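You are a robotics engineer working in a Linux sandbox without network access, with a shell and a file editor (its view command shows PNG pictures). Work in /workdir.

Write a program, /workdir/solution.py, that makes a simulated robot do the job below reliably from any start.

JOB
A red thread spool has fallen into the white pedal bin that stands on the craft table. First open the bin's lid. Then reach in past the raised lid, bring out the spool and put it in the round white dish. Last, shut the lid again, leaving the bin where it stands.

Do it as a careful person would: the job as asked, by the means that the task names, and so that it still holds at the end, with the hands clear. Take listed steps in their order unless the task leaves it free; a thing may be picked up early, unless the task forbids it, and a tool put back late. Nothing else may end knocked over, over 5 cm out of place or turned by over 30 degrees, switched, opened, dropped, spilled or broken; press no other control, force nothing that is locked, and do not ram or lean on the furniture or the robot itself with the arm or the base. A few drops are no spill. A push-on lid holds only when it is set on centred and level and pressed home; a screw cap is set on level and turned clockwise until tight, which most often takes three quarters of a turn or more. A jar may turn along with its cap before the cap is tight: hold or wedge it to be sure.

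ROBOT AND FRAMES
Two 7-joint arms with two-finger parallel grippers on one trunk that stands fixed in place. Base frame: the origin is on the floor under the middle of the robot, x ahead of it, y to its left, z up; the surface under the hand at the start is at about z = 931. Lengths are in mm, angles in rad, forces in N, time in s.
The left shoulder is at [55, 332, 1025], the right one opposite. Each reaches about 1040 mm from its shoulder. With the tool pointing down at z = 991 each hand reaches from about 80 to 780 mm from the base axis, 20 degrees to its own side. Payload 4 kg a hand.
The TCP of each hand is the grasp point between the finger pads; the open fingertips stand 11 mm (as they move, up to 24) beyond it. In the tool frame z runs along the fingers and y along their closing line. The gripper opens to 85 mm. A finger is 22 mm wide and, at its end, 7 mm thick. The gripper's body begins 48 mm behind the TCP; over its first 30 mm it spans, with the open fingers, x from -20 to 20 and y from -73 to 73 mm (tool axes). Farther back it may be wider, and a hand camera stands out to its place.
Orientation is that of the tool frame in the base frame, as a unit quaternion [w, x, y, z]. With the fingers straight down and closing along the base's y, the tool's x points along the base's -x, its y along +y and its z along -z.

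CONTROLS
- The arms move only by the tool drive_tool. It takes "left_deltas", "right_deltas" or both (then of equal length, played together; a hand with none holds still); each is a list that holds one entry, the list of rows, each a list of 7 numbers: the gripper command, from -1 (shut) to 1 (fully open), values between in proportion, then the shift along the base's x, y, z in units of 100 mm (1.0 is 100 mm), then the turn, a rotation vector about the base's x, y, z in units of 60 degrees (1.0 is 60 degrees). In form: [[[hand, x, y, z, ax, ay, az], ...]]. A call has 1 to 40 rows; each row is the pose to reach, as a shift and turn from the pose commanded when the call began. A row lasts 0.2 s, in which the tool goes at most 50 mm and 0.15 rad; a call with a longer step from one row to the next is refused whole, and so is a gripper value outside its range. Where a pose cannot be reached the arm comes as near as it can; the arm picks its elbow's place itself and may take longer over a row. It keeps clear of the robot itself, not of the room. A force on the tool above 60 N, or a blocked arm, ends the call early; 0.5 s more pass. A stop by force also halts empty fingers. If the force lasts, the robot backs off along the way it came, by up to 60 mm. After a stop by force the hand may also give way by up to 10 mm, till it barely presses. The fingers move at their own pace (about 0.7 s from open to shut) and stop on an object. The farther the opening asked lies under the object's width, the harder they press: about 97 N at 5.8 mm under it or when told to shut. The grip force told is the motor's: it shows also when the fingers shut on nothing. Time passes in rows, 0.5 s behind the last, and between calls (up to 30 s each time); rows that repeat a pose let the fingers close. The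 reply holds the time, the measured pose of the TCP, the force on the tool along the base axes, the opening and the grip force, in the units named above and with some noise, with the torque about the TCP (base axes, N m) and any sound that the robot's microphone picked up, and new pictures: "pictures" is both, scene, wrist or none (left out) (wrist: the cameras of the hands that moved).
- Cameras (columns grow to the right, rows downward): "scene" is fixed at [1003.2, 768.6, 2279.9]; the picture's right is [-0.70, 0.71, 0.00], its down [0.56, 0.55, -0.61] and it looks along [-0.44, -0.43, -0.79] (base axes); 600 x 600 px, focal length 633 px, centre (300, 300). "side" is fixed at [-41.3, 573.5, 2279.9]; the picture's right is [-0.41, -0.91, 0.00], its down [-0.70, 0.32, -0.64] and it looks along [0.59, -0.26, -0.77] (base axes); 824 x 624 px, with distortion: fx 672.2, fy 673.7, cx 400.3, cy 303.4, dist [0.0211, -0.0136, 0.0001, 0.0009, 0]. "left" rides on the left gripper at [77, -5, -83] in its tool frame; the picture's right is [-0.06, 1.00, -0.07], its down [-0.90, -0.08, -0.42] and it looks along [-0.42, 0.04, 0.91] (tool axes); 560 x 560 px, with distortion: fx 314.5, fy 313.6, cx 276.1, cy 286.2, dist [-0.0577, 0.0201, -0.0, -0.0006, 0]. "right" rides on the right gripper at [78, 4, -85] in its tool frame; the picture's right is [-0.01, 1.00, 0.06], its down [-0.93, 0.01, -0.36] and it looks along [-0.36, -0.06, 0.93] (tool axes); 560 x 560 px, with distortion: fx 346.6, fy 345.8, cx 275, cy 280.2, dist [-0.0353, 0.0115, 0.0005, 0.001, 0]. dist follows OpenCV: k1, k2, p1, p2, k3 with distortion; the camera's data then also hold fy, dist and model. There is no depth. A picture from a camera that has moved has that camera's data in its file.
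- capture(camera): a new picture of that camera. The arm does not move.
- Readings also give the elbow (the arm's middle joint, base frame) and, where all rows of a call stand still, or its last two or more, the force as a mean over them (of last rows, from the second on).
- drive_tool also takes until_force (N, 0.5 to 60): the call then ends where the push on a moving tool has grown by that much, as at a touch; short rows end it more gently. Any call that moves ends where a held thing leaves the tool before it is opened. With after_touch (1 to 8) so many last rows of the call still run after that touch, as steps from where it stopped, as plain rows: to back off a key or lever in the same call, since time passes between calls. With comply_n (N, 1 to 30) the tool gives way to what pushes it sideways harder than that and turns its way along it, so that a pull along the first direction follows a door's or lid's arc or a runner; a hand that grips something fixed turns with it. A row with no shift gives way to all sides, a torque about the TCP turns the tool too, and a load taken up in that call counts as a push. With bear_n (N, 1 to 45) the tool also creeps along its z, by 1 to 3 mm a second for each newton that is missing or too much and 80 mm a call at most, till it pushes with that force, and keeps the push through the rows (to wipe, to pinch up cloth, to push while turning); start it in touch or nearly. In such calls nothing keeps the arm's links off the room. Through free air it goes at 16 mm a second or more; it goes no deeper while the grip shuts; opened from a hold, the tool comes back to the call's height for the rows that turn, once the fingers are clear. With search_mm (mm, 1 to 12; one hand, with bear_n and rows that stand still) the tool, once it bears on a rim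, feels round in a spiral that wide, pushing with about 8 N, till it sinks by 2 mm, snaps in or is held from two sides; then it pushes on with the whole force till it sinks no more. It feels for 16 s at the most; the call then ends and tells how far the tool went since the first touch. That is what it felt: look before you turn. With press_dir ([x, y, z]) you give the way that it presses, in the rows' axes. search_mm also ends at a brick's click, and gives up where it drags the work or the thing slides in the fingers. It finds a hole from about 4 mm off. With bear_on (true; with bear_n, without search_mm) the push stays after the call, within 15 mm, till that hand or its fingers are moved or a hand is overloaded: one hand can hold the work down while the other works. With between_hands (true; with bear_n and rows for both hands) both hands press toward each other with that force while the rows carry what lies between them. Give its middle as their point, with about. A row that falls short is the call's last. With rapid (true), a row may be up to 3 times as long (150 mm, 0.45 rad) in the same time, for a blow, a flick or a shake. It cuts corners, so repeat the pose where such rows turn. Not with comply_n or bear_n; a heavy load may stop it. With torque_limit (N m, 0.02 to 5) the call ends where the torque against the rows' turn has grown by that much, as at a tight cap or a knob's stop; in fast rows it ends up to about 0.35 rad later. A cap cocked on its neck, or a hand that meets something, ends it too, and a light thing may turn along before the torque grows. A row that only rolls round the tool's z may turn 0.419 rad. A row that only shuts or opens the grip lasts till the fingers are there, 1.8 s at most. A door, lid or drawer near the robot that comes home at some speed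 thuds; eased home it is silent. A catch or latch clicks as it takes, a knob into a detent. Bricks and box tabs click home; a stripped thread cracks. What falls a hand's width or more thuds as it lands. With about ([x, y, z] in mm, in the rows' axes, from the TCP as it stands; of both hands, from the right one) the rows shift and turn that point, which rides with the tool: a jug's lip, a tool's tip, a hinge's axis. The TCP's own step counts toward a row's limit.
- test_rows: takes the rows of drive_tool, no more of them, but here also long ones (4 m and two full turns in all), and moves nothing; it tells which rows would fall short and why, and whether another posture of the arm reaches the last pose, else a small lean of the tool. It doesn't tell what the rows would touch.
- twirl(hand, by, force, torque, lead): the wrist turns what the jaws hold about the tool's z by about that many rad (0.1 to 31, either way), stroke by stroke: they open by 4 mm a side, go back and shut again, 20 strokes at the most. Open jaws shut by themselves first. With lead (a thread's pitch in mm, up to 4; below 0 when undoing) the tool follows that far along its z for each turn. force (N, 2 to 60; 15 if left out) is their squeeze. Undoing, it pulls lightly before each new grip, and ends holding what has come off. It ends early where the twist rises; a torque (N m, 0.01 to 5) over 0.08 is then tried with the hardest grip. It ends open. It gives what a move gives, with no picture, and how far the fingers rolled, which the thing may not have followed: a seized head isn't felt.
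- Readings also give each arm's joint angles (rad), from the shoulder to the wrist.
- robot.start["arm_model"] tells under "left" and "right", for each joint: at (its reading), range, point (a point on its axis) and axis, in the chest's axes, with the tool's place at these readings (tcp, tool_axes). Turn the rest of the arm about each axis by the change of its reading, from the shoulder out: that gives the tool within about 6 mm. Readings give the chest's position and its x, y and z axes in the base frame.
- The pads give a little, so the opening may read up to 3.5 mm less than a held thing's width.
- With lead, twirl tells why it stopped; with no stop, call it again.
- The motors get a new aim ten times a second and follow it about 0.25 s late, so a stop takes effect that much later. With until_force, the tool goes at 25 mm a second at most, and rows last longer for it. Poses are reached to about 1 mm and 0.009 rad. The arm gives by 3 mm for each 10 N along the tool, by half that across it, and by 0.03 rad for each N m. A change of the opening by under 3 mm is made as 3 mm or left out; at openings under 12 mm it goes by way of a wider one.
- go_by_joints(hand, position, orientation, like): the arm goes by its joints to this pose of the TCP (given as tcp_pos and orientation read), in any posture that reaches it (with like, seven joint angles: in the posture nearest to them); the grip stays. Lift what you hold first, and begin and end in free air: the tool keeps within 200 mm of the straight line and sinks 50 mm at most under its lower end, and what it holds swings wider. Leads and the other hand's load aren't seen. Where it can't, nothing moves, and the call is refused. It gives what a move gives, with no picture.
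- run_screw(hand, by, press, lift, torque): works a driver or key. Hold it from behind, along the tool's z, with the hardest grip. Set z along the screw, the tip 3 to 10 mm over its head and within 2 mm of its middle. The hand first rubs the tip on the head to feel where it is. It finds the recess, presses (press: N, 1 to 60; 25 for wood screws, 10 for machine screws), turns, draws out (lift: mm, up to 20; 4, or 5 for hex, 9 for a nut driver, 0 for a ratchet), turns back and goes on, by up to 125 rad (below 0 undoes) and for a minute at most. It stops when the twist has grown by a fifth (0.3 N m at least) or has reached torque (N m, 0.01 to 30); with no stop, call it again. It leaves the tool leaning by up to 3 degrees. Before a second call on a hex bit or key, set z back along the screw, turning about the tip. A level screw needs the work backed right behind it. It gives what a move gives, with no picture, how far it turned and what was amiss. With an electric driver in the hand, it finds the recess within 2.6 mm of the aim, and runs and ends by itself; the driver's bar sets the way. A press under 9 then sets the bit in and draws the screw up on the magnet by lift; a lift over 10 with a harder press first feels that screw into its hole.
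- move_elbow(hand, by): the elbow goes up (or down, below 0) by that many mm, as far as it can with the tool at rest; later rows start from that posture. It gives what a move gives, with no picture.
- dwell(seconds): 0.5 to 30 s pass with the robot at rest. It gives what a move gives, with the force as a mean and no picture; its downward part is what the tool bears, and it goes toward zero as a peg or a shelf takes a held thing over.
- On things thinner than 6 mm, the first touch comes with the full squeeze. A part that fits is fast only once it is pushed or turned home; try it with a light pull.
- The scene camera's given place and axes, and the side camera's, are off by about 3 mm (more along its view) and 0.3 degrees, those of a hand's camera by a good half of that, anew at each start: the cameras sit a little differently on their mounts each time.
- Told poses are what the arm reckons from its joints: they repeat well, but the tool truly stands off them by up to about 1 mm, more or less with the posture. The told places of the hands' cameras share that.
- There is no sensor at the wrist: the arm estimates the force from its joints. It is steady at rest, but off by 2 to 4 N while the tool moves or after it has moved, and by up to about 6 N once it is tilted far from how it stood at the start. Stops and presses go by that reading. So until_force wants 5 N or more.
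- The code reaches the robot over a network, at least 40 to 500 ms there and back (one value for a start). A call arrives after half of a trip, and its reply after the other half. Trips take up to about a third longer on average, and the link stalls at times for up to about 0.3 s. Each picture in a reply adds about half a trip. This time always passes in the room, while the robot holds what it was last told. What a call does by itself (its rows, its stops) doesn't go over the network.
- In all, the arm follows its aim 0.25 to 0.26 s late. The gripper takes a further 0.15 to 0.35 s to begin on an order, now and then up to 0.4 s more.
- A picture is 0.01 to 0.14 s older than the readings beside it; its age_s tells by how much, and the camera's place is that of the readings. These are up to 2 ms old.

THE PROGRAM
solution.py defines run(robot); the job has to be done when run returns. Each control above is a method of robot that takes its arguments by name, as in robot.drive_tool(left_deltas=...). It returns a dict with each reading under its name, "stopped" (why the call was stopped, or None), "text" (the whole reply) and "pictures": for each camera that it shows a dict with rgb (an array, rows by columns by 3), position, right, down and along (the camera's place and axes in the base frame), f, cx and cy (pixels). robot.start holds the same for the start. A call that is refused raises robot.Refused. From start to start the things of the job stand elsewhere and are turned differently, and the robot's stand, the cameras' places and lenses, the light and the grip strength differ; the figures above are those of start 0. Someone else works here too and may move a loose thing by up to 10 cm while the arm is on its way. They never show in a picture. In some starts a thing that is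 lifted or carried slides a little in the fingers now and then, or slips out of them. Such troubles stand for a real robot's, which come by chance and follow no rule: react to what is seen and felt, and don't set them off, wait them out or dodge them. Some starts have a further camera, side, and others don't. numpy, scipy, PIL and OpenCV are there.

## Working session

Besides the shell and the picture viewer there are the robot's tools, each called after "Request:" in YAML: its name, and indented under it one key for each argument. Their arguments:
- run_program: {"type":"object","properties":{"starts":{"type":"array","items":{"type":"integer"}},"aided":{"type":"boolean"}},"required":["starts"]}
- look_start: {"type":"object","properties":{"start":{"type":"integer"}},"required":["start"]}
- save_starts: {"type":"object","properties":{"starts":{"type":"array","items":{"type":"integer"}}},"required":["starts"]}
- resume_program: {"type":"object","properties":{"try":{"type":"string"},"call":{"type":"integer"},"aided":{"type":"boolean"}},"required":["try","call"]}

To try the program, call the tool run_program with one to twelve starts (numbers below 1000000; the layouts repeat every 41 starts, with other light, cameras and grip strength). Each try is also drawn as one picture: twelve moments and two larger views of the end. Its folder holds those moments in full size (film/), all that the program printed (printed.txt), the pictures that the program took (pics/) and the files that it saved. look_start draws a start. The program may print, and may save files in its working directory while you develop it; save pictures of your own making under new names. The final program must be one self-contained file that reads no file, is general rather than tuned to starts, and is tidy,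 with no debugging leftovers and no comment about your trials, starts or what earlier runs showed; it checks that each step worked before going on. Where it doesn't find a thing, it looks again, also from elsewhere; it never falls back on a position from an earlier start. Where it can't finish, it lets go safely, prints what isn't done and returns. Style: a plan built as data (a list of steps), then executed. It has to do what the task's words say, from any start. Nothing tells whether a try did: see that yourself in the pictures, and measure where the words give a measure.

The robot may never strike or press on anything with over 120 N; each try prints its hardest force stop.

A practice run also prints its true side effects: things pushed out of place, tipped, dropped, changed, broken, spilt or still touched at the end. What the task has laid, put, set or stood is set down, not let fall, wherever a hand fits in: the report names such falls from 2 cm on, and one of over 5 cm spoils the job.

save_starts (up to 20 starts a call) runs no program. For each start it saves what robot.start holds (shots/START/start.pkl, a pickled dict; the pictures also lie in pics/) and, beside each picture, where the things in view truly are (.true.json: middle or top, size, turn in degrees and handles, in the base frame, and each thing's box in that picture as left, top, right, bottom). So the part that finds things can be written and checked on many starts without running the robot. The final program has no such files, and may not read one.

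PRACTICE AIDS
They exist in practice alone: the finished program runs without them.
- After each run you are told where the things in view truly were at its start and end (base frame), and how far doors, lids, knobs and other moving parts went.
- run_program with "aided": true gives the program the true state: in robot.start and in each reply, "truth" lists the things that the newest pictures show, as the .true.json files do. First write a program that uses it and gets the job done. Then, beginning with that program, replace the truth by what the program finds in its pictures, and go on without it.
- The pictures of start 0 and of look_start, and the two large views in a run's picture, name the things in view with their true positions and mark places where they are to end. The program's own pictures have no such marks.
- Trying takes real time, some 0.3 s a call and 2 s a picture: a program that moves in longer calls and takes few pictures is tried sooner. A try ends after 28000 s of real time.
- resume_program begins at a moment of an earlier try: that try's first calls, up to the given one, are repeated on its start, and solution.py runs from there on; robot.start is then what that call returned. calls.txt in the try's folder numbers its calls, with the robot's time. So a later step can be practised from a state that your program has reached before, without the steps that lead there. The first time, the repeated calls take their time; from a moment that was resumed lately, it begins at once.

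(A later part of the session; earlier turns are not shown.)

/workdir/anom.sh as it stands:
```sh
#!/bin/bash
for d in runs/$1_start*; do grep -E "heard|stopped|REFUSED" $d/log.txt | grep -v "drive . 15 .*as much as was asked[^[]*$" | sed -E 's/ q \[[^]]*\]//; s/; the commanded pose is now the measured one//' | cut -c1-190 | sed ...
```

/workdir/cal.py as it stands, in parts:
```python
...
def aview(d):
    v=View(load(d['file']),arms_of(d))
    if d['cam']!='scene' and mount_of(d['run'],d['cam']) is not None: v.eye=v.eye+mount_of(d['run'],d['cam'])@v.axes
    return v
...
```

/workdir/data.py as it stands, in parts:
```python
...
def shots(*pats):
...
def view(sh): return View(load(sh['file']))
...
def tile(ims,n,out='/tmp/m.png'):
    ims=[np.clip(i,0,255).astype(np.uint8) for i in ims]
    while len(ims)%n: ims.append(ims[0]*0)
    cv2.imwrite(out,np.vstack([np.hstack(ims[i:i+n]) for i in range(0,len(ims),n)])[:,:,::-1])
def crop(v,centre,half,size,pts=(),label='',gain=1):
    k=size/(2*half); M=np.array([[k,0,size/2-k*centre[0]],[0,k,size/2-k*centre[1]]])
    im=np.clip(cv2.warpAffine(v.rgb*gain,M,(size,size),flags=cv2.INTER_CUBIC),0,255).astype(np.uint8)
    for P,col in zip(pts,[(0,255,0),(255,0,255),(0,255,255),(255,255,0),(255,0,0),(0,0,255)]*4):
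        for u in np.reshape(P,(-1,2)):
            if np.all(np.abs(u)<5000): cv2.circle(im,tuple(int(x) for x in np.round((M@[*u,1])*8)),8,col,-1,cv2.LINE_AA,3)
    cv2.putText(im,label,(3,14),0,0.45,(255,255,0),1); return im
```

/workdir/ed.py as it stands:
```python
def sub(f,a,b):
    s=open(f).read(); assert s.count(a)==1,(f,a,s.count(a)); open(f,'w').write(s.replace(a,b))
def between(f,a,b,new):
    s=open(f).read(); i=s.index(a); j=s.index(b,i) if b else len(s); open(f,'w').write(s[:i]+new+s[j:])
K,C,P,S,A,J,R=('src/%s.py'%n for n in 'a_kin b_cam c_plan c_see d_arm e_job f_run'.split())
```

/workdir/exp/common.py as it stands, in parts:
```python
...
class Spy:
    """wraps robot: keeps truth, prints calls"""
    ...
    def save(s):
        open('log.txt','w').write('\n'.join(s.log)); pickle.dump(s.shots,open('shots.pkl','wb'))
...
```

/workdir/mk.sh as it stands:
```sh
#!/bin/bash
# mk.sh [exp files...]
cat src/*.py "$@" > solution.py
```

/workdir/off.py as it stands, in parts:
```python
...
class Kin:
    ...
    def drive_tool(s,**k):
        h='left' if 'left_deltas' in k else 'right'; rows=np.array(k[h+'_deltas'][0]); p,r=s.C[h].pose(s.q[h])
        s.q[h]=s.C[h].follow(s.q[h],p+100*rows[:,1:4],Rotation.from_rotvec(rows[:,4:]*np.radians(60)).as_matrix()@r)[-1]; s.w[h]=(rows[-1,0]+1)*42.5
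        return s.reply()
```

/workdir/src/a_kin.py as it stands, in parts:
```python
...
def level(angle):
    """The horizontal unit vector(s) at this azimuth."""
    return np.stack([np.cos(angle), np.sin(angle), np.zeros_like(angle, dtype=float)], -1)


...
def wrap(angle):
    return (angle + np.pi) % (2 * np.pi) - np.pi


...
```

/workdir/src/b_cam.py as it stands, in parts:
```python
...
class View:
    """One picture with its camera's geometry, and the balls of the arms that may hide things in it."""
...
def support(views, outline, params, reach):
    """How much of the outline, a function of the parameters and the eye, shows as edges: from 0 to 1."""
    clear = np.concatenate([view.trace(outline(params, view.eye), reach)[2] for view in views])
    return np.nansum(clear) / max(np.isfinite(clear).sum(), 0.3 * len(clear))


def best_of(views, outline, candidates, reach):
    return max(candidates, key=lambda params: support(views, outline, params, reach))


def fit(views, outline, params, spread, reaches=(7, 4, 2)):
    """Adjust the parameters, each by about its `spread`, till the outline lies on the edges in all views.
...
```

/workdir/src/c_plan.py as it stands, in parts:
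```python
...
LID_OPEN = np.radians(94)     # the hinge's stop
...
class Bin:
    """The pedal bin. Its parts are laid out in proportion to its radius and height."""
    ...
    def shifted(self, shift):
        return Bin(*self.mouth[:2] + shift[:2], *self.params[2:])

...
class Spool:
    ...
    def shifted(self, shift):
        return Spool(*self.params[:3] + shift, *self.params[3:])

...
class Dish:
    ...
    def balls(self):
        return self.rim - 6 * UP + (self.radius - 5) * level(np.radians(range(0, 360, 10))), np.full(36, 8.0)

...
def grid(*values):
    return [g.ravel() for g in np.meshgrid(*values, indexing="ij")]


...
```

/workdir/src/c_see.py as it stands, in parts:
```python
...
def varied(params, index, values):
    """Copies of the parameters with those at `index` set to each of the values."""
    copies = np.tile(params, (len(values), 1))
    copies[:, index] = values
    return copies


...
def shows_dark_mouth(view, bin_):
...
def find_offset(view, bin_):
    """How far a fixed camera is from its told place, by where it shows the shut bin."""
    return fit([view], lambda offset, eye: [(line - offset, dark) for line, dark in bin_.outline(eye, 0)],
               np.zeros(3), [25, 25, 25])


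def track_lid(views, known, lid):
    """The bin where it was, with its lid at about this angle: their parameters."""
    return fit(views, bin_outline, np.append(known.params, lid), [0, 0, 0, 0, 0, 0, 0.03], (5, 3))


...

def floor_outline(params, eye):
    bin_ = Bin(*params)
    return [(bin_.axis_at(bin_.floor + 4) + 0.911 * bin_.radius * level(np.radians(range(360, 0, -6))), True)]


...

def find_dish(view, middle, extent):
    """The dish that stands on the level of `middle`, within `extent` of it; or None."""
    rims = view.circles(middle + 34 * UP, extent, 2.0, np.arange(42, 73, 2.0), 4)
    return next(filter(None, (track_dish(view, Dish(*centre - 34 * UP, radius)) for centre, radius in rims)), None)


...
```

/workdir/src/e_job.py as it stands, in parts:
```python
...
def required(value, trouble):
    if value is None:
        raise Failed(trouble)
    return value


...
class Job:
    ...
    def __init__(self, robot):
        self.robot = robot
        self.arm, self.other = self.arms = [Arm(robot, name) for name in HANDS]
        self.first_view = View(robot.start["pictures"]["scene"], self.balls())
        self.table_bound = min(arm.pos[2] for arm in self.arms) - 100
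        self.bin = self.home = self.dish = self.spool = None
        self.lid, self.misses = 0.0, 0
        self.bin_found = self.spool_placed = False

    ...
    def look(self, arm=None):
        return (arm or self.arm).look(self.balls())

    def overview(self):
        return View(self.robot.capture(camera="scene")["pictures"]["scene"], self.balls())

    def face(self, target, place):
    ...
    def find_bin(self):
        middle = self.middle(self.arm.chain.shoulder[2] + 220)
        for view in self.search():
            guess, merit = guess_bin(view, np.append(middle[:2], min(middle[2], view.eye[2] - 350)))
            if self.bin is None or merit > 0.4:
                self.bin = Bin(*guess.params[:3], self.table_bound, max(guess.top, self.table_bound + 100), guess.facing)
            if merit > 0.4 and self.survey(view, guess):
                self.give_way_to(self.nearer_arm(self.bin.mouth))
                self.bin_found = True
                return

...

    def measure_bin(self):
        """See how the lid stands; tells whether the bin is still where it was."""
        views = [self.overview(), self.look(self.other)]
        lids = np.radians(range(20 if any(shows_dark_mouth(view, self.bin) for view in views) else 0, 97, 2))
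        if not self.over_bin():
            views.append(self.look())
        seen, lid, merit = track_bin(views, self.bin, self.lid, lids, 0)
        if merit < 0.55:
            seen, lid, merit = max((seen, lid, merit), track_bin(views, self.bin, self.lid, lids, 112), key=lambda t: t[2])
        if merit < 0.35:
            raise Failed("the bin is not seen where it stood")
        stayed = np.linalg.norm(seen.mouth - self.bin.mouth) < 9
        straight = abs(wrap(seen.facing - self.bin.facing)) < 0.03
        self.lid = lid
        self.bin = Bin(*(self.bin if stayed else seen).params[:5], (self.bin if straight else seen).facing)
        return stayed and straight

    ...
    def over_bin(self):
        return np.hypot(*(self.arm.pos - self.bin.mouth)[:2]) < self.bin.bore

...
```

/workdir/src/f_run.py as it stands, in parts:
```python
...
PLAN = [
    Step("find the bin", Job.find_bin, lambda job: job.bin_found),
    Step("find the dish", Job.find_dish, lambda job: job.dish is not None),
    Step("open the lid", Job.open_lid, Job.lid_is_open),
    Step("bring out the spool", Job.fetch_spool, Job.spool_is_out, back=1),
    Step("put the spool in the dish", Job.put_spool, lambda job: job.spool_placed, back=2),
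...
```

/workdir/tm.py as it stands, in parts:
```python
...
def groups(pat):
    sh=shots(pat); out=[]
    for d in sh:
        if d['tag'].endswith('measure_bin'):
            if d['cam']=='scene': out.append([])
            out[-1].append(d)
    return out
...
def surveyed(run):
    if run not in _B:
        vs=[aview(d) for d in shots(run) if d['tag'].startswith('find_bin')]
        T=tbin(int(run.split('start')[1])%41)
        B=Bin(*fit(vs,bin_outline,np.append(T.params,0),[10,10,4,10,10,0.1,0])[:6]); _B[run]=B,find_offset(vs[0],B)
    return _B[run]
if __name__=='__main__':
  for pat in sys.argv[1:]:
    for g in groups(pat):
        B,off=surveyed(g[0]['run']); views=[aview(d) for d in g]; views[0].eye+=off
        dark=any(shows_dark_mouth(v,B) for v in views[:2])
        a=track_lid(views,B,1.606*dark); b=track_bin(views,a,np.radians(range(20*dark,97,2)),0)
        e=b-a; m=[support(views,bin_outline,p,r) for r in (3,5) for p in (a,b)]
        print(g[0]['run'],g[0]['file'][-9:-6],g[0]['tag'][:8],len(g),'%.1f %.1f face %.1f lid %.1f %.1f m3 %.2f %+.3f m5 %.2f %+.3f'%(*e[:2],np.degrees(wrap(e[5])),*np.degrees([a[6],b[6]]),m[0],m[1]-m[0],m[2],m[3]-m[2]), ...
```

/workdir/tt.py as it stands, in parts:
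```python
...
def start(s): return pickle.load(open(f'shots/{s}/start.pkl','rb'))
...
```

```bash
cd /workdir && python - <<'E'
from ed import *
between(S,'def track_lid(','def floor_outline','''def seek_bin(views, params, lids, shift):
    """The parameters of the bin, up to `shift` mm from these and with its lid at about one of `lids`."""
    for extent, step in ((shift, 16), (8, 8)):
        offsets = np.column_stack(grid(*[np.arange(-extent, extent + 1, step)] * 2))
        params = best_of(views, bin_outline, varied(params, slice(2), params[:2] + offsets), 7)
        params = best_of(views, bin_outline, varied(params, 6, lids), 6)
        params = best_of(views, bin_outline, varied(params, 5, params[5] + np.radians(range(-15, 16, 3))), 6)
    return fit(views, bin_outline, params, [10, 10, 0, 0, 0, 0.1, 0.05])


def track_bin(views, known, lid, gaping):
    """The bin and its lid's angle, about as they are known unless the pictures clearly differ; or None."""
    lids = np.radians(range(20 if gaping else 0, 97, 2))
    best = fit(views, bin_outline, np.append(known.params, max(lid, lids[0])), [0, 0, 0, 0, 0, 0, 0.03], (5, 3))
    for shift, enough in ((0, 0.55), (112, 0.35)):
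        other = seek_bin(views, best, lids, shift)
        if support(views, bin_outline, other, 3) > support(views, bin_outline, best, 3) + 0.03:
            best = other
        if support(views, bin_outline, best, 5) > enough:
            return Bin(*best[:6]), np.clip(best[6], 0, LID_OPEN)
    return None


''')
between(J,'    def measure_bin(self):','    def find_dish','''    def measure_bin(self):
        """See how the lid stands; tells whether the bin is still where it was."""
        views = [self.overview(), self.look(self.other)]
        gaping = any(shows_dark_mouth(view, self.bin) for view in views)
        if not self.over_bin():
            views.append(self.look())
        seen, self.lid = required(track_bin(views, self.bin, self.lid, gaping), "the bin is not seen where it stood")
        stayed = np.linalg.norm(seen.mouth - self.bin.mouth) < 6
        straight = abs(wrap(seen.facing - self.bin.facing)) < 0.025
        self.bin = Bin(*(self.bin if stayed else seen).params[:5], (self.bin if straight else seen).facing)
        return stayed and straight

''')
sub(J,'''        return View(self.robot.capture(camera="scene")["pictures"]["scene"], self.balls())
''','''        view = View(self.robot.capture(camera="scene")["pictures"]["scene"], self.balls())
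        view.eye += self.scene_offset
        return view
''')
sub(J,'''                self.bin_found = True
''','''                self.scene_offset, self.bin_found = find_offset(self.overview(), self.bin), True
''')
sub(J,'''        self.lid, self.misses = 0.0, 0
''','''        self.scene_offset, self.lid, self.misses = np.zeros(3), 0.0, 0
''')
between('tm.py',"if __name__",None,'''if __name__=='__main__':
  rng=np.random.default_rng(0); n=0
  for pat in sys.argv[1:]:
    for g in groups(pat):
        B,off=surveyed(g[0]['run']); views=[aview(d) for d in g]; views[0].eye+=off
        dark=any(shows_dark_mouth(v,B) for v in views[:2])
        B,lid=track_bin(views,B,1.606*dark,dark)
        for kind in ('lid','move'):
            K=B if kind=='lid' else B.shifted(rng.uniform(15,100)*level(rng.uniform(0,7)))
            r=track_bin(views,K,1.606*(dark^(kind=='lid')),any(shows_dark_mouth(v,K) for v in views[:2])); n+=1
            e=r and r[0].params-B.params
            if not r or np.hypot(*e[:2])>5 or abs(wrap(e[5]))>0.04 or abs(r[1]-lid)>0.05: print(g[0]['run'],g[0]['file'][-9:-6],g[0]['tag'][:8],len(g),kind,(K.mouth-B.mouth).round(),r and (e[:2].round(1),np.degrees([wrap(e[5]),lid,r[1]]).round(1)),flush=True)
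  print(n)
''')
E
(python tm.py '028*' > /tmp/f0 2>&1 & python tm.py '029*' > /tmp/f1 2>&1; wait); cat /tmp/f0 /tmp/f1
```

```text
028_start46 021 open_lid 3 move [-67.  30.   0.] (array([-0.5,  1.4]), array([33.8,  0. ,  0. ]))
028_start47 031 open_lid 2 move [-40.  49.   0.] (array([0.5, 0.3]), array([-1.1, 91.3, 81.4]))
028_start47 078 shut_lid 2 move [-47.  46.   0.] (array([-0.2, -0.8]), array([-1.6, 91.3, 76.1]))
028_start47 085 shut_lid 3 move [48. -2.  0.] (array([0.3, 2. ]), array([12.4,  0. ,  0. ]))
028_start48 031 open_lid 2 move [-9. 81.  0.] (array([-0.3, -0. ]), array([-17.5,  94. ,  38. ]))
028_start49 094 withdraw 3 move [30. 10.  0.] (array([1.5, 0.5]), array([26.,  0.,  0.]))
028_start50 090 withdraw 3 move [53. 43.  0.] (array([-0.2,  0.4]), array([-19.,   0.,   0.]))
120
029_start57 033 open_lid 2 move [85. 20.  0.] (array([-0.2, -0.2]), array([51.2, 93.7, 16.5]))
029_start61 032 open_lid 3 move [-47.  46.   0.] (array([-10.9,  13.2]), array([-3.9, 94. , 93.7]))
029_start61 073 shut_lid 3 move [48. -2.  0.] (array([11.4, -1.1]), array([ 2.2, 94. , 92.2]))
029_start64 093 withdraw 3 move [67. 14.  0.] (array([-0.6, -0.2]), array([35.9,  0. ,  0. ]))
029_start65 022 open_lid 3 move [48. 20.  0.] (array([8.4, 3.1]), array([-13.2,   0.5,   0.7]))
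029_start68 085 shut_lid 2 move [-3. 56.  0.] (array([ 1.9, 16.4]), array([-2.3, 92. , 87.9]))
029_start69 030 open_lid 2 move [84. 42.  0.] (array([0.9, 0.8]), array([21.6, 93.2, 37.5]))
029_start69 067 shut_lid 2 move [77. 39.  0.] (array([0.8, 0.7]), array([21.3, 93.2, 33.5]))
029_start70 022 open_lid 3 lid [0. 0. 0.] (array([-0.6,  3.3]), array([-8.,  0.,  0.]))
029_start70 022 open_lid 3 move [-4. 37.  0.] (array([-1. ,  3.6]), array([-4.9,  0. ,  0. ]))
029_start70 032 open_lid 2 move [-1. 90.  0.] (array([-0.3,  1.8]), array([-2.9, 93.2, 72.7]))
134
```

```bash
cd /workdir && python - <<'E'
from ed import *
sub(S,'''    best = fit(views, bin_outline, np.append(known.params, max(lid, lids[0])), [0, 0, 0, 0, 0, 0, 0.03], (5, 3))
''','''    expected = np.append(known.params, max(lid, lids[0]))
    best = fit(views, bin_outline, expected, [0, 0, 0, 0, 0, 0, 0.03], (5, 3))
''')
sub(S,"other = seek_bin(views, best, lids, shift)","other = seek_bin(views, expected, lids, shift)")
sub(S,"((0, 0.55), (112, 0.35))","((0, 0.58), (112, 0.35))")
E
(python tm.py '028*' > /tmp/f0 2>&1 & python tm.py '029*' > /tmp/f1 2>&1; wait); cat /tmp/f0 /tmp/f1; cat exp/e8.py | head -50
```

```text
028_start49 094 withdraw 3 move [30. 10.  0.] (array([1.5, 0.5]), array([26.,  0.,  0.]))
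120
029_start61 032 open_lid 3 move [-47.  46.   0.] (array([-10.9,  13.2]), array([-3.9, 94. , 93.7]))
029_start61 073 shut_lid 3 move [48. -2.  0.] (array([11.4, -1.1]), array([ 2.2, 94. , 92.2]))
029_start65 022 open_lid 3 move [48. 20.  0.] (array([8.4, 3.1]), array([-13.2,   0.5,   0.7]))
029_start70 022 open_lid 3 lid [0. 0. 0.] (array([-0.6,  3.3]), array([-8.,  0.,  0.]))
029_start70 022 open_lid 3 move [-4. 37.  0.] (array([-1. ,  3.6]), array([-4.9,  0. ,  0. ]))
134

def run(robot):
    robot=Spy(robot,False); T=robot.T
    j=Aided(robot); B=j.bin=true_bin(T); j.home=B.mouth; j.td(); d0=j.dish
    try:
        j.post_lookout(); j.open_lid(); arm=j.arm
        for k in range(3):
            arm.open_to(48); j.hover(); sp=j.look_inside(); print(k,T['thread spool'])
            j.grasp(j.inside(),sp,j.look_inside); print('held',j.held,arm.width)
            if k<2 and j.holds_spool():
                j.hover(); arm.open_to(48); j.held=None; robot.dwell(seconds=3)
        j.leave_bin()
        if j.holds_spool():
            mid=j.dish.floor+unit((B.mouth-j.dish.floor)*[1,1,0])*150
            j.set_down(mid+100*UP); arm.open_to(48); j.held=None; robot.dwell(seconds=3)
            robot.tag='table'; robot.capture(camera='scene'); arm.look(); j.other.look(); print(T['thread spool'])
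            c=np.array(T['thread spool']['centre'])
            j.face_from(c,330,j.toward(c),1.0); arm.look()
            def look(n): robot.tag='tablenear'; arm.look(); return tspool(T['thread spool'])
            j.grasp(j.space(0.0),tspool(T['thread spool']),look); print('held',j.held,arm.width)
            j.put_spool(); j.measure_dish()
    except Exception as e: print('FAILED',repr(e))
    robot.save()
```

```bash
cd /workdir
cat > exp/drop.py <<'E'

class Dropper:
    """practice only: lets the spool fall once, to exercise the recovery"""
    def __init__(s,r,when): s.r=r; s.start=r.start; s.Refused=r.Refused; s.left=when; s.g={}
    def __getattr__(s,name):
        f=getattr(s.r,name)
        def g(**k):
            o=f(**k); h=k.get('hand') or ('left' if 'left_deltas' in k else 'right' if 'right_deltas' in k else None)
            if h and name=='drive_tool': s.g[h]=k[h+'_deltas'][0][-1][0]
            if h in s.g and o[h+'_width']>(s.g[h]+1)*42.5+4:
                s.left-=1
                if s.left==-1:
                    s.r.drive_tool(**{h+'_deltas':[[[s.g[h]+0.4,0,0,0,0,0,0]]]})
                    o=dict(s.r.drive_tool(**{h+'_deltas':[[[s.g[h],0,0,0,0,0,0]]]}),stopped='practice drop at %s'%np.round(o[h+'_tcp_pos']))
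            return o
        return g
_run=run
WHEN=[2,3,4,4,3,4]
def run(robot):
    import traceback
    spy=Spy(robot,False); del PLAN[5:]
    type(spy).tag=property(lambda s:'/'.join(f.name for f in traceback.extract_stack() if f.name not in('g','<lambda>','look','overview','run','attempt','<module>','main','_run_module_as_main','_run_code'))[-70:])
    try: _run(Dropper(spy,WHEN[int(robot.start['pictures']['scene']['rgb'].sum())%len(WHEN)]))
    finally: spy.save()
E
./mk.sh exp/common.py exp/drop.py && python -c "import solution" && echo ok
```

```text
ok
```

Request:
run_program:
  starts: [84,85,87,89,91,93,94,98,99,100]
  aided: true

```text
start 84: the program ran to its end; ended at 231 s after 87 calls; force stops 0; side effects: none; picture: runs/030_start84/film.png
truly, at the start (base frame, mm): pedal bin lid middle [602.0, 436.0, 1234.0], turned to -0.0 degrees (shut 0.0, open 94.0); white sorting dish middle [863.0, 218.0, 891.0], turned 19.0 degrees; pedal middle [577.0, 288.0, 912.0], turned to -0.0 degrees (shut 0.0, open 6.0); pedal bin middle [602.0, 437.0, 1045.0], turned -9.0 degrees; hello stamp middle [734.0, -409.0, 886.0], turned -90.0 degrees
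truly, at the end (base frame, mm): pedal bin lid middle [627.0, 583.0, 1345.0], turned to 94.0 degrees (shut 0.0, open 94.0); thread spool middle [863.0, 218.0, 891.0], turned -8.0 degrees; white sorting dish middle [863.0, 218.0, 891.0], turned 19.0 degrees; pedal middle [577.0, 288.0, 912.0], turned to -0.0 degrees (shut 0.0, open 6.0); egg-shaped blending sponge middle [908.0, 98.0, 894.0]; small square card middle [922.0, 116.0, 875.0], turned -112.0 degrees; pedal bin middle [602.0, 437.0, 1045.0], turned -9.0 degrees; brown craft sheet middle [948.0, 193.0, 875.0], turned -86.0 degrees; blue thread bobbin middle [927.0, 0.0, 876.0], turned -125.0 degrees; white twine middle [892.0, -62.0, 878.0]; pink thread bobbin middle [952.0, -4.0, 877.0], turned -72.0 degrees; clear table mat middle [1011.0, 189.0, 874.0], turned -87.0 degrees; grey thread bobbin middle [972.0, 9.0, 876.0], turned -119.0 degrees; black word cut-out middle [1034.0, 73.0, 875.0], turned -87.0 degrees; large square card middle [1025.0, 304.0, 875.0], turned -89.0 degrees; white word cut-out middle [1022.0, 5.0, 875.0], turned -103.0 degrees
truly, parts that move: pedal bin lid turns from 0 (shut) to 94 (open) degrees: -0 at the start, -0 to 94 on the way, 94 at the end; pedal turns from 0 (shut) to 6 (open) degrees: -0 at the start, -0 to -0 on the way, -0 at the end; tweezers arm turns from 3 (shut) to 0 (open) degrees: 2.6 at the start, 2.6 to 2.6 on the way, 2.6 at the end
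put the spool in the dish: practice drop at [ 732.  345. 1277.]
The job is done.

start 85: the program ran to its end; ended at 191 s after 69 calls; force stops 0; side effects: none; picture: runs/030_start85/film.png
truly, at the start (base frame, mm): pedal bin lid middle [654.0, -133.0, 1155.0], turned to -0.0 degrees (shut 0.0, open 94.0); white sorting dish middle [746.0, -447.0, 814.0], turned 8.0 degrees; pedal middle [531.0, -218.0, 835.0], turned to 0.0 degrees (shut 0.0, open 6.0); pedal bin middle [654.0, -133.0, 967.0], turned -56.0 degrees
truly, at the end (base frame, mm): pedal bin lid middle [776.0, -49.0, 1266.0], turned to 94.0 degrees (shut 0.0, open 94.0); thread spool middle [745.0, -447.0, 814.0], turned 170.0 degrees; white sorting dish middle [746.0, -447.0, 814.0], turned 9.0 degrees; egg-shaped blending sponge middle [620.0, -589.0, 817.0]; small square card middle [643.0, -586.0, 798.0], turned -159.0 degrees; brown craft sheet middle [722.0, -550.0, 798.0], turned -136.0 degrees; pedal middle [531.0, -218.0, 832.0], turned to 0.9 degrees (shut 0.0, open 6.0); clear table mat middle [754.0, -600.0, 797.0], turned -133.0 degrees; blue thread bobbin middle [564.0, -667.0, 799.0], turned -172.0 degrees; pink thread bobbin middle [578.0, -688.0, 800.0], turned -119.0 degrees; grey thread bobbin middle [600.0, -694.0, 799.0], turned -166.0 degrees; large square card middle [844.0, -534.0, 798.0], turned -135.0 degrees; black word cut-out middle [687.0, -694.0, 799.0], turned -134.0 degrees; lilac flowered swatch middle [801.0, -628.0, 799.0], turned -150.0 degrees; pink flowered swatch middle [771.0, -657.0, 799.0], turned -89.0 degrees; white twine middle [498.0, -692.0, 800.0]
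truly, parts that move: pedal bin lid turns from 0 (shut) to 94 (open) degrees: -0 at the start, -0 to 94 on the way, 94 at the end; pedal turns from 0 (shut) to 6 (open) degrees: 0 at the start, 0 to 0.9 on the way, 0.9 at the end
bring out the spool: practice drop at [ 634. -139. 1021.]
The job is done.

start 87: the program ran to its end; ended at 208 s after 71 calls; force stops 0; side effects: none; picture: runs/030_start87/film.png
truly, at the start (base frame, mm): pedal bin lid middle [601.0, 301.0, 1096.0], turned to -0.0 degrees (shut 0.0, open 94.0); white sorting dish middle [888.0, 149.0, 799.0], turned -41.0 degrees; pedal bin middle [602.0, 301.0, 931.0], turned -43.0 degrees; pedal middle [505.0, 198.0, 815.0], turned to -0.0 degrees (shut 0.0, open 6.0)
truly, at the end (base frame, mm): pedal bin lid middle [693.0, 399.0, 1202.0], turned to 91.7 degrees (shut 0.0, open 94.0); thread spool middle [875.0, 154.0, 800.0], turned -2.0 degrees; white sorting dish middle [888.0, 149.0, 799.0], turned -41.0 degrees; egg-shaped blending sponge middle [885.0, -48.0, 801.0]; small square card middle [900.0, -31.0, 783.0], turned -118.0 degrees; brown craft sheet middle [939.0, 44.0, 782.0], turned -96.0 degrees; clear table mat middle [993.0, 32.0, 782.0], turned -92.0 degrees; pedal bin middle [602.0, 301.0, 931.0], turned -43.0 degrees; blue thread bobbin middle [895.0, -143.0, 783.0], turned -130.0 degrees; large square card middle [1016.0, 141.0, 783.0], turned -94.0 degrees; pink thread bobbin middle [919.0, -150.0, 784.0], turned -77.0 degrees; pedal middle [505.0, 198.0, 815.0], turned to -0.0 degrees (shut 0.0, open 6.0); grey thread bobbin middle [940.0, -139.0, 784.0], turned -124.0 degrees; lilac flowered swatch middle [1047.0, 42.0, 783.0], turned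 -109.0 degrees; black word cut-out middle [1005.0, -82.0, 783.0], turned -92.0 degrees; pink flowered swatch middle [1043.0, 1.0, 784.0], turned -47.0 degrees
truly, parts that move: pedal bin lid turns from 0 (shut) to 94 (open) degrees: -0 at the start, -0 to 91.7 on the way, 91.7 at the end; pedal turns from 0 (shut) to 6 (open) degrees: -0 at the start, -0 to -0 on the way, -0 at the end
bring out the spool: practice drop at [ 662.  297. 1170.]
The job is done.

start 89: the program ran to its end; ended at 137 s after 57 calls; force stops 0; side effects: none; picture: runs/030_start89/film.png
truly, at the start (base frame, mm): pedal bin lid middle [620.0, 324.0, 1234.0], turned to -0.0 degrees (shut 0.0, open 94.0); white sorting dish middle [861.0, 150.0, 889.0], turned 148.0 degrees; pedal bin middle [621.0, 325.0, 1044.0], turned -17.0 degrees; pedal middle [579.0, 183.0, 910.0], turned to -0.0 degrees (shut 0.0, open 6.0); hello stamp middle [661.0, -504.0, 883.0], turned -97.0 degrees
truly, at the end (base frame, mm): pedal bin lid middle [662.0, 465.0, 1344.0], turned to 94.0 degrees (shut 0.0, open 94.0); thread spool middle [855.0, 165.0, 889.0], turned -92.0 degrees; white sorting dish middle [863.0, 149.0, 889.0], turned 148.0 degrees; pedal middle [579.0, 183.0, 910.0], turned to 0.0 degrees (shut 0.0, open 6.0); egg-shaped blending sponge middle [889.0, -31.0, 891.0]; small square card middle [905.0, -14.0, 873.0], turned -119.0 degrees; brown craft sheet middle [936.0, 66.0, 873.0], turned -94.0 degrees; pedal bin middle [621.0, 325.0, 1044.0], turned -17.0 degrees; blue thread bobbin middle [896.0, -128.0, 874.0], turned -132.0 degrees; clear table mat middle [1000.0, 46.0, 872.0], turned -93.0 degrees; pink thread bobbin middle [920.0, -135.0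, 875.0], turned -79.0 degrees; grey thread bobbin middle [941.0, -125.0, 874.0], turned -126.0 degrees; large square card middle [1027.0, 156.0, 873.0], turned -95.0 degrees; white twine middle [844.0, -205.0, 874.0]; black word cut-out middle [1009.0, -69.0, 873.0], turned -94.0 degrees; lilac flowered swatch middle [1054.0, 55.0, 874.0], turned -111.0 degrees
truly, parts that move: pedal bin lid turns from 0 (shut) to 94 (open) degrees: -0 at the start, -0 to 94 on the way, 94 at the end; pedal turns from 0 (shut) to 6 (open) degrees: -0 at the start, -0 to -0 on the way, 0 at the end
put the spool in the dish: practice drop at [ 750.  240. 1278.]
The job is done.

start 91: the program ran to its end; ended at 155 s after 66 calls; force stops 0; side effects: none; picture: runs/030_start91/film.png
truly, at the start (base frame, mm): pedal bin lid middle [666.0, -236.0, 1102.0], turned to -0.0 degrees (shut 0.0, open 94.0); white sorting dish middle [707.0, -560.0, 805.0], turned 104.0 degrees; pedal middle [529.0, -230.0, 822.0], turned to -0.0 degrees (shut 0.0, open 6.0); pedal bin middle [667.0, -236.0, 937.0], turned -93.0 degrees
truly, at the end (base frame, mm): pedal bin lid middle [798.0, -242.0, 1205.0], turned to 91.9 degrees (shut 0.0, open 94.0); thread spool middle [708.0, -559.0, 812.0], turned -173.0 degrees; white sorting dish middle [707.0, -560.0, 805.0], turned 104.0 degrees; pedal middle [529.0, -230.0, 822.0], turned to -0.0 degrees (shut 0.0, open 6.0); pedal bin middle [667.0, -236.0, 937.0], turned -93.0 degrees; egg-shaped blending sponge middle [599.0, -688.0, 808.0]; small square card middle [621.0, -688.0, 789.0], turned -164.0 degrees; brown craft sheet middle [694.0, -649.0, 789.0], turned -138.0 degrees; blue thread bobbin middle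 [536.0, -761.0, 790.0], turned -177.0 degrees; pink thread bobbin middle [547.0, -782.0, 791.0], turned -124.0 degrees; clear table mat middle [730.0, -712.0, 788.0], turned -139.0 degrees; grey thread bobbin middle [569.0, -790.0, 790.0], turned -171.0 degrees; large square card middle [826.0, -655.0, 789.0], turned -141.0 degrees; black word cut-out middle [656.0, -799.0, 789.0], turned -139.0 degrees; white twine middle [489.0, -827.0, 790.0]; yellow ink pad middle [894.0, -528.0, 797.0], turned -145.0 degrees
truly, parts that move: pedal bin lid turns from 0 (shut) to 94 (open) degrees: -0 at the start, -0 to 91.9 on the way, 91.9 at the end; pedal turns from 0 (shut) to 6 (open) degrees: -0 at the start, -0 to -0 on the way, -0 at the end
bring out the spool: practice drop at [ 646. -240. 1005.]
The job is done.

start 93: the program ran to its end; ended at 172 s after 72 calls; force stops 0; side effects: none; picture: runs/030_start93/film.png
truly, at the start (base frame, mm): pedal bin lid middle [589.0, 357.0, 1319.0], turned to -0.0 degrees (shut 0.0, open 94.0); white sorting dish middle [837.0, 182.0, 960.0], turned 173.0 degrees; pedal bin middle [590.0, 359.0, 1120.0], turned -19.0 degrees; pedal middle [539.0, 212.0, 980.0], turned to -0.0 degrees (shut 0.0, open 6.0); hello stamp middle [589.0, -555.0, 952.0], turned -100.0 degrees; thanks stamp middle [651.0, -553.0, 952.0], turned -93.0 degrees; brown powdered gift tag middle [597.0, -616.0, 940.0], turned -95.0 degrees; foam-taped card layer middle [762.0, -353.0, 942.0], turned -100.0 degrees; clear piercing ruler middle [762.0, -362.0, 944.0], turned -171.0 degrees; grey powdered gift tag middle [596.0, -669.0, 940.0], turned -99.0 degrees
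truly, at the end (base frame, mm): pedal bin lid middle [638.0, 497.0, 1434.0], turned to 91.2 degrees (shut 0.0, open 94.0); thread spool middle [838.0, 183.0, 961.0], turned 8.0 degrees; white sorting dish middle [837.0, 182.0, 960.0], turned 173.0 degrees; pedal middle [539.0, 212.0, 980.0], turned to -0.0 degrees (shut 0.0, open 6.0); egg-shaped blending sponge middle [860.0, -57.0, 961.0]; brown craft sheet middle [917.0, 45.0, 941.0], turned -97.0 degrees; small square card middle [878.0, -40.0, 941.0], turned -122.0 degrees; pedal bin middle [590.0, 359.0, 1120.0], turned -19.0 degrees; clear table mat middle [984.0, 20.0, 940.0], turned -96.0 degrees; blue thread bobbin middle [863.0, -162.0, 942.0], turned -135.0 degrees; large square card middle [1019.0, 137.0, 941.0], turned -98.0 degrees; pink thread bobbin middle [888.0, -171.0, 943.0], turned -82.0 degrees; grey thread bobbin middle [911.0, -161.0, 943.0], turned -129.0 degrees; lilac flowered swatch middle [1043.0, 26.0, 942.0], turned -113.0 degrees; pink flowered swatch middle [1036.0, -17.0, 942.0], turned -52.0 degrees; black word cut-out middle [988.0, -105.0, 942.0], turned -97.0 degrees
truly, parts that move: pedal bin lid turns from 0 (shut) to 94 (open) degrees: -0 at the start, -0 to 91.2 on the way, 91.2 at the end; pedal turns from 0 (shut) to 6 (open) degrees: -0 at the start, -0 to -0 on the way, -0 at the end
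put the spool in the dish: practice drop at [ 718.  253. 1360.]
The job is done.

start 94: the program ran to its end; ended at 170 s after 70 calls; force stops 0; side effects: none; picture: runs/030_start94/film.png
truly, at the start (base frame, mm): pedal bin lid middle [625.0, 297.0, 1147.0], turned to -0.0 degrees (shut 0.0, open 94.0); white sorting dish middle [907.0, 34.0, 827.0], turned 155.0 degrees; pedal bin middle [626.0, 298.0, 970.0], turned -18.0 degrees; pedal middle [585.0, 170.0, 847.0], turned to -0.0 degrees (shut 0.0, open 6.0)
truly, at the end (base frame, mm): pedal bin lid middle [664.0, 419.0, 1246.0], turned to 91.4 degrees (shut 0.0, open 94.0); thread spool middle [908.0, 26.0, 834.0], turned -129.0 degrees; white sorting dish middle [906.0, 35.0, 827.0], turned 155.0 degrees; pedal middle [585.0, 170.0, 847.0], turned to -0.0 degrees (shut 0.0, open 6.0); egg-shaped blending sponge middle [882.0, -88.0, 830.0]; brown craft sheet middle [932.0, 2.0, 811.0], turned -97.0 degrees; small square card middle [898.0, -72.0, 812.0], turned -121.0 degrees; pedal bin middle [626.0, 298.0, 970.0], turned -18.0 degrees; clear table mat middle [995.0, -14.0, 811.0], turned -95.0 degrees; blue thread bobbin middle [886.0, -186.0, 812.0], turned -134.0 degrees; large square card middle [1025.0, 95.0, 812.0], turned -97.0 degrees; fine-liner cap middle [814.0, 356.0, 816.0], turned -150.0 degrees; pink thread bobbin middle [909.0, -193.0, 813.0], turned -81.0 degrees; grey thread bobbin middle [931.0, -184.0, 813.0], turned -128.0 degrees; lilac flowered swatch middle [1050.0, -7.0, 812.0], turned -112.0 degrees; black word cut-out middle [1001.0, -130.0, 812.0], turned -96.0 degrees
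truly, parts that move: pedal bin lid turns from 0 (shut) to 94 (open) degrees: -0 at the start, -0 to 91.4 on the way, 91.4 at the end; pedal turns from 0 (shut) to 6 (open) degrees: -0 at the start, -0 to -0 on the way, -0 at the end
put the spool in the dish: practice drop at [ 757.  217. 1185.]
The job is done.

start 98: the program ran to its end; ended at 191 s after 73 calls; force stops 0; side effects: none; picture: runs/030_start98/film.png
truly, at the start (base frame, mm): pedal bin lid middle [380.0, 656.0, 1332.0], turned to -0.0 degrees (shut 0.0, open 94.0); white sorting dish middle [832.0, 361.0, 956.0], turned -80.0 degrees; pedal bin middle [380.0, 657.0, 1125.0], turned -23.0 degrees; pedal middle [317.0, 510.0, 980.0], turned to -0.0 degrees (shut 0.0, open 6.0); hello stamp middle [557.0, -241.0, 951.0], turned -88.0 degrees; brown powdered gift tag middle [578.0, -300.0, 938.0], turned -83.0 degrees; grey powdered gift tag middle [587.0, -353.0, 938.0], turned -87.0 degrees; thanks stamp middle [619.0, -225.0, 951.0], turned -81.0 degrees; watercolour card middle [721.0, -314.0, 938.0], turned -85.0 degrees; heat tool switch middle [695.0, -530.0, 984.0], turned to -12.0 degrees (shut -12.0, open 12.0); black ink pad lid middle [717.0, -205.0, 953.0], turned -96.0 degrees; black ink pad middle [717.0, -205.0, 947.0], turned -96.0 degrees; black fine-liner pen middle [470.0, 905.0, 943.0], turned -106.0 degrees; embossing heat tool middle [715.0, -528.0, 962.0], turned -175.0 degrees
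truly, at the end (base frame, mm): pedal bin lid middle [443.0, 803.0, 1450.0], turned to 94.0 degrees (shut 0.0, open 94.0); thread spool middle [833.0, 361.0, 957.0], turned -180.0 degrees; white sorting dish middle [833.0, 361.0, 956.0], turned -80.0 degrees; egg-shaped blending sponge middle [727.0, 315.0, 960.0]; small square card middle [741.0, 336.0, 939.0], turned -110.0 degrees; brown craft sheet middle [762.0, 429.0, 939.0], turned 95.0 degrees; blue thread bobbin middle [751.0, 210.0, 940.0], turned -123.0 degrees; clear table mat middle [835.0, 418.0, 938.0], turned -85.0 degrees; pink thread bobbin middle [778.0, 207.0, 941.0], turned -70.0 degrees; grey thread bobbin middle [799.0, 221.0, 941.0], turned -117.0 degrees; black word cut-out middle [864.0, 294.0, 940.0], turned -85.0 degrees; white twine middle [775.0, 164.0, 942.0]; pink flowered swatch middle [895.0, 391.0, 940.0], turned -40.0 degrees; white word cut-out middle [854.0, 219.0, 939.0], turned -101.0 degrees; grey checked swatch middle [902.0, 349.0, 940.0], turned -104.0 degrees; lilac flowered swatch middle [893.0, 437.0, 940.0], turned -102.0 degrees
truly, parts that move: pedal bin lid turns from 0 (shut) to 94 (open) degrees: -0 at the start, -0 to 94 on the way, 94 at the end; pedal turns from 0 (shut) to 6 (open) degrees: -0 at the start, -0 to -0 on the way, -0 at the end; heat tool switch turns from -12 (shut) to 12 (open) degrees: -12 at the start, -12 to -12 on the way, -12 at the end
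bring out the spool: practice drop at [ 379.  657. 1162.]
The job is done.

start 99: the program ran to its end; ended at 179 s after 67 calls; force stops 0; side effects: thread spool was dropped, not set down; picture: runs/030_start99/film.png
truly, at the start (base frame, mm): pedal bin lid middle [603.0, 409.0, 1260.0], turned to -0.0 degrees (shut 0.0, open 94.0); white sorting dish middle [899.0, 223.0, 893.0], turned 63.0 degrees; pedal middle [532.0, 287.0, 918.0], turned to -0.0 degrees (shut 0.0, open 6.0); pedal bin middle [604.0, 409.0, 1059.0], turned -30.0 degrees; hello stamp middle [714.0, -423.0, 888.0], turned -91.0 degrees
truly, at the end (base frame, mm): pedal bin lid middle [672.0, 532.0, 1363.0], turned to 94.0 degrees (shut 0.0, open 94.0); thread spool middle [900.0, 221.0, 894.0], turned 139.0 degrees; white sorting dish middle [899.0, 223.0, 893.0], turned 63.0 degrees; egg-shaped blending sponge middle [894.0, 66.0, 896.0]; small square card middle [908.0, 84.0, 878.0], turned -114.0 degrees; pedal middle [531.0, 287.0, 918.0], turned to -0.0 degrees (shut 0.0, open 6.0); brown craft sheet middle [931.0, 166.0, 878.0], turned -88.0 degrees; pedal bin middle [602.0, 410.0, 1059.0], turned -30.0 degrees; blue thread bobbin middle [910.0, -29.0, 879.0], turned -126.0 degrees; clear table mat middle [996.0, 153.0, 877.0], turned -88.0 degrees; pink thread bobbin middle [934.0, -33.0, 880.0], turned -73.0 degrees; grey thread bobbin middle [954.0, -22.0, 879.0], turned -121.0 degrees; white twine middle [878.0, -92.0, 881.0]; large square card middle [1012.0, 264.0, 878.0], turned -90.0 degrees; black word cut-out middle [1016.0, 40.0, 878.0], turned -88.0 degrees; lilac flowered swatch middle [1049.0, 167.0, 879.0], turned -105.0 degrees
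truly, parts that move: pedal bin lid turns from 0 (shut) to 94 (open) degrees: -0 at the start, -0 to 94 on the way, 94 at the end; pedal turns from 0 (shut) to 6 (open) degrees: -0 at the start, -0 to -0 on the way, -0 at the end
bring out the spool: practice drop at [ 583.  408. 1100.]
put the spool in the dish: stopped (left hand): the held thing left the tool; the commanded pose is now the measured one
The job is done.

start 100: the program ran to its end; ended at 204 s after 76 calls; force stops 0; side effects: bin was pushed out of place; picture: runs/030_start100/film.png
truly, at the start (base frame, mm): pedal bin lid middle [711.0, -112.0, 1222.0], turned to -0.0 degrees (shut 0.0, open 94.0); white sorting dish middle [844.0, -397.0, 873.0], turned -133.0 degrees; pedal middle [586.0, -191.0, 895.0], turned to 0.0 degrees (shut 0.0, open 6.0); pedal bin middle [712.0, -112.0, 1029.0], turned -58.0 degrees
truly, at the end (base frame, mm): pedal bin lid middle [785.0, -50.0, 1331.0], turned to 94.0 degrees (shut 0.0, open 94.0); thread spool middle [838.0, -396.0, 874.0], turned 175.0 degrees; white sorting dish middle [844.0, -397.0, 873.0], turned -133.0 degrees; egg-shaped blending sponge middle [714.0, -567.0, 875.0]; small square card middle [736.0, -563.0, 857.0], turned -156.0 degrees; brown craft sheet middle [820.0, -528.0, 857.0], turned -131.0 degrees; pedal middle [534.0, -208.0, 892.0], turned to 0.6 degrees (shut 0.0, open 6.0); pedal bin middle [660.0, -129.0, 1029.0], turned -58.0 degrees; clear table mat middle [847.0, -571.0, 856.0], turned -130.0 degrees; blue thread bobbin middle [663.0, -648.0, 858.0], turned -168.0 degrees; pink thread bobbin middle [677.0, -668.0, 859.0], turned -115.0 degrees; grey thread bobbin middle [700.0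, -672.0, 858.0], turned -163.0 degrees; large square card middle [933.0, -500.0, 857.0], turned -132.0 degrees; black word cut-out middle [787.0, -668.0, 857.0], turned -130.0 degrees; lilac flowered swatch middle [896.0, -596.0, 858.0], turned -147.0 degrees; pink flowered swatch middle [868.0, -626.0, 858.0], turned -85.0 degrees
truly, parts that move: pedal bin lid turns from 0 (shut) to 94 (open) degrees: -0 at the start, -0 to 94 on the way, 94 at the end; pedal turns from 0 (shut) to 6 (open) degrees: 0 at the start, 0 to 0.6 on the way, 0.6 at the end
bring out the spool: practice drop at [ 703. -115. 1296.]
The job is done.
```

```bash
cd /workdir; ./anom.sh 030; tail -22 runs/030_start99/log.txt | cut -c1-170; python - <<'E'
from data import *
ims=[]
for r in ('99','84','85','87','93','98','100'):
    sh=shots('030_start'+r)
    g=[x for x in sh if x['tag'].endswith('grasp')][-1]; p=[x for x in sh if x['tag']=='put_spool']
    for x in [g]+(p[-1:] or sh[-1:]):
        v=view(x); ims.append(crop(v,np.array([280,290]),150,260,label=r+' '+x['tag'][-12:]+' w%.0f'%x['rd'][x['cam']+'_width']))
tile(ims,6)
E
```

```text
100 39 drive r 1 t 112.7 [ 703. -115. 1296.] F [1.4, 0.4, 1.1] w 31.6  ['heard: thud']
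84 45 drive l 1 t 130.0 [ 731.  346. 1278.] F [-0.8, 1.4, 0.9] w 32.0  ['heard: thud']
84 go_by_joints REFUSED it found no way there; nothing moved [ 0.14  0.99 -0.    0.53  0.01  1.2   0.03]
85 44 drive r 1 t 130.4 [ 634. -139. 1021.] F [0.4, -0.9, -0.4] w 30.4  ['heard: thud']
87 46 drive l 1 t 139.7 [ 662.  297. 1170.] F [-1.4, 0.9, -1.3] w 33.7  ['heard: thud']
89 45 drive l 1 t 121.8 [ 750.  240. 1278.] F [1.1, 1.4, 0.1] w 32.5  ['heard: thud']
91 41 drive r 1 t 102.7 [ 646. -240. 1005.] F [-0.9, -0.2, 0.4] w 31.6  ['heard: thud']
93 42 drive l 1 t 115.2 [ 719.  252. 1360.] F [-1.5, -1.1, 0.1] w 36.4  ['heard: thud']
93 go_by_joints REFUSED it found no way there; nothing moved [ 0.34  0.66  0.    1.22  0.64  0.62 -0.91]
94 43 drive l 1 t 122.5 [ 757.  217. 1185.] F [-0.3, 2.4, -0.6] w 31.9  ['heard: thud']
98 47 drive l 1 t 130.1 [ 379.  657. 1161.] F [0.4, -0.4, 0.8] w 34.6  ['heard: thud']
99 39 drive l 1 t 117.4 [ 583.  407. 1100.] F [0.0, 0.9, 0.8] w 31.2  ['heard: thud']
99 58 go_by l  t 166.5 [ 861.  226. 1002.] F [-1.1, -0.1, -2.7] w 28.1 stopped (left hand): the held thing left the tool ['heard: thud']
46 capture left fetch_spool/fetch_from_bin/look_inside
47 drive l 1 t 128.3 [ 583.  407. 1100.] F [0.3, 1.1, -0.5] w 59.3 q [-0.14  0.51  0.01  1.01 -0.    1.59  0.  ]  
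48 drive l 18 t 134.5 [549. 398. 981.] F [0.6, 1.0, 0.4] w 58.8 q [-0.34  0.71 -0.32  1.11  0.1   1.6   1.31]  
49 capture left fetch_spool/fetch_from_bin/grasp
50 drive l 2 t 136.2 [550. 398. 971.] F [0.4, 0.6, 1.6] w 58.8 q [-0.34  0.72 -0.31  1.13  0.1   1.57  1.31]  
51 drive l 9 t 138.8 [552. 400. 941.] F [-0.1, 0.8, -0.2] w 58.8 q [-0.34  0.74 -0.31  1.19  0.11  1.48  1.31]  
52 drive l 1 t 140.3 [550. 398. 942.] F [-2.6, 1.4, 9.9] w 39.1 q [-0.35  0.73 -0.31  1.19  0.11  1.49  1.31]  
53 drive l 8 t 142.7 [550. 399. 981.] F [1.1, 0.8, 0.1] w 39.1 q [-0.34  0.71 -0.31  1.11  0.1   1.6   1.31]  
54 drive l 18 t 149.9 [ 584.  407. 1098.] F [0.5, 0.5, 0.4] w 39.1 q [-0.14  0.51  0.02  1.02 -0.01  1.58  0.01]  
55 drive l 20 t 160.2 [ 564.  405. 1331.] F [-0.2, 0.6, -0.1] w 39.1 q [-0.14  0.22  0.02  0.79 -0.01  1.62  0.  ]  
56 go_by l  t 162.7 [ 732.  352. 1310.] F [-1.3, 0.5, -1.0] w 39.1 q [ 0.02  0.39  0.02  0.8   0.09  1.17 -0.17]  
57 go_by l  t 164.7 [ 837.  264. 1159.] F [-0.5, 0.7, -0.4] w 39.1 q [ 0.15  0.62  0.02  0.93  0.2   0.8  -0.34]  
58 go_by l  t 166.5 [ 861.  226. 1002.] F [-1.1, -0.1, -2.7] w 28.1 q [ 0.19  0.8   0.01  1.05  0.3   0.59 -0.44] stopped (left hand): the held thing left the tool; the c
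59 capture scene measure_bin
60 capture right measure_bin
61 capture left measure_bin
62 go_by l  t 172.0 [ 687.  169. 1227.] F [-0.1, 0.4, -1.3] w 28.1 q [ 0.38  0.56  0.04  0.63  0.22  1.51 -0.6 ]  
63 capture left fetch_spool/fetch_from_table/search/look_at
64 go_by l  t 176.2 [ 747.  175. 1018.] F [-0.5, -1.1, -0.5] w 28.1 q [ 0.41  0.59  0.04  1.4   0.68  0.61 -1.13]  
65 capture left fetch_spool/fetch_from_table/look_at
66 go_by l  t 178.2 [ 727.  166. 1064.] F [-0.9, 0.4, -0.1] w 28.1 q [ 0.43  0.51  0.01  1.38  0.65  0.7  -1.08]  
67 capture left fetch_spool/fetch_from_table/check_dish/look_at
```

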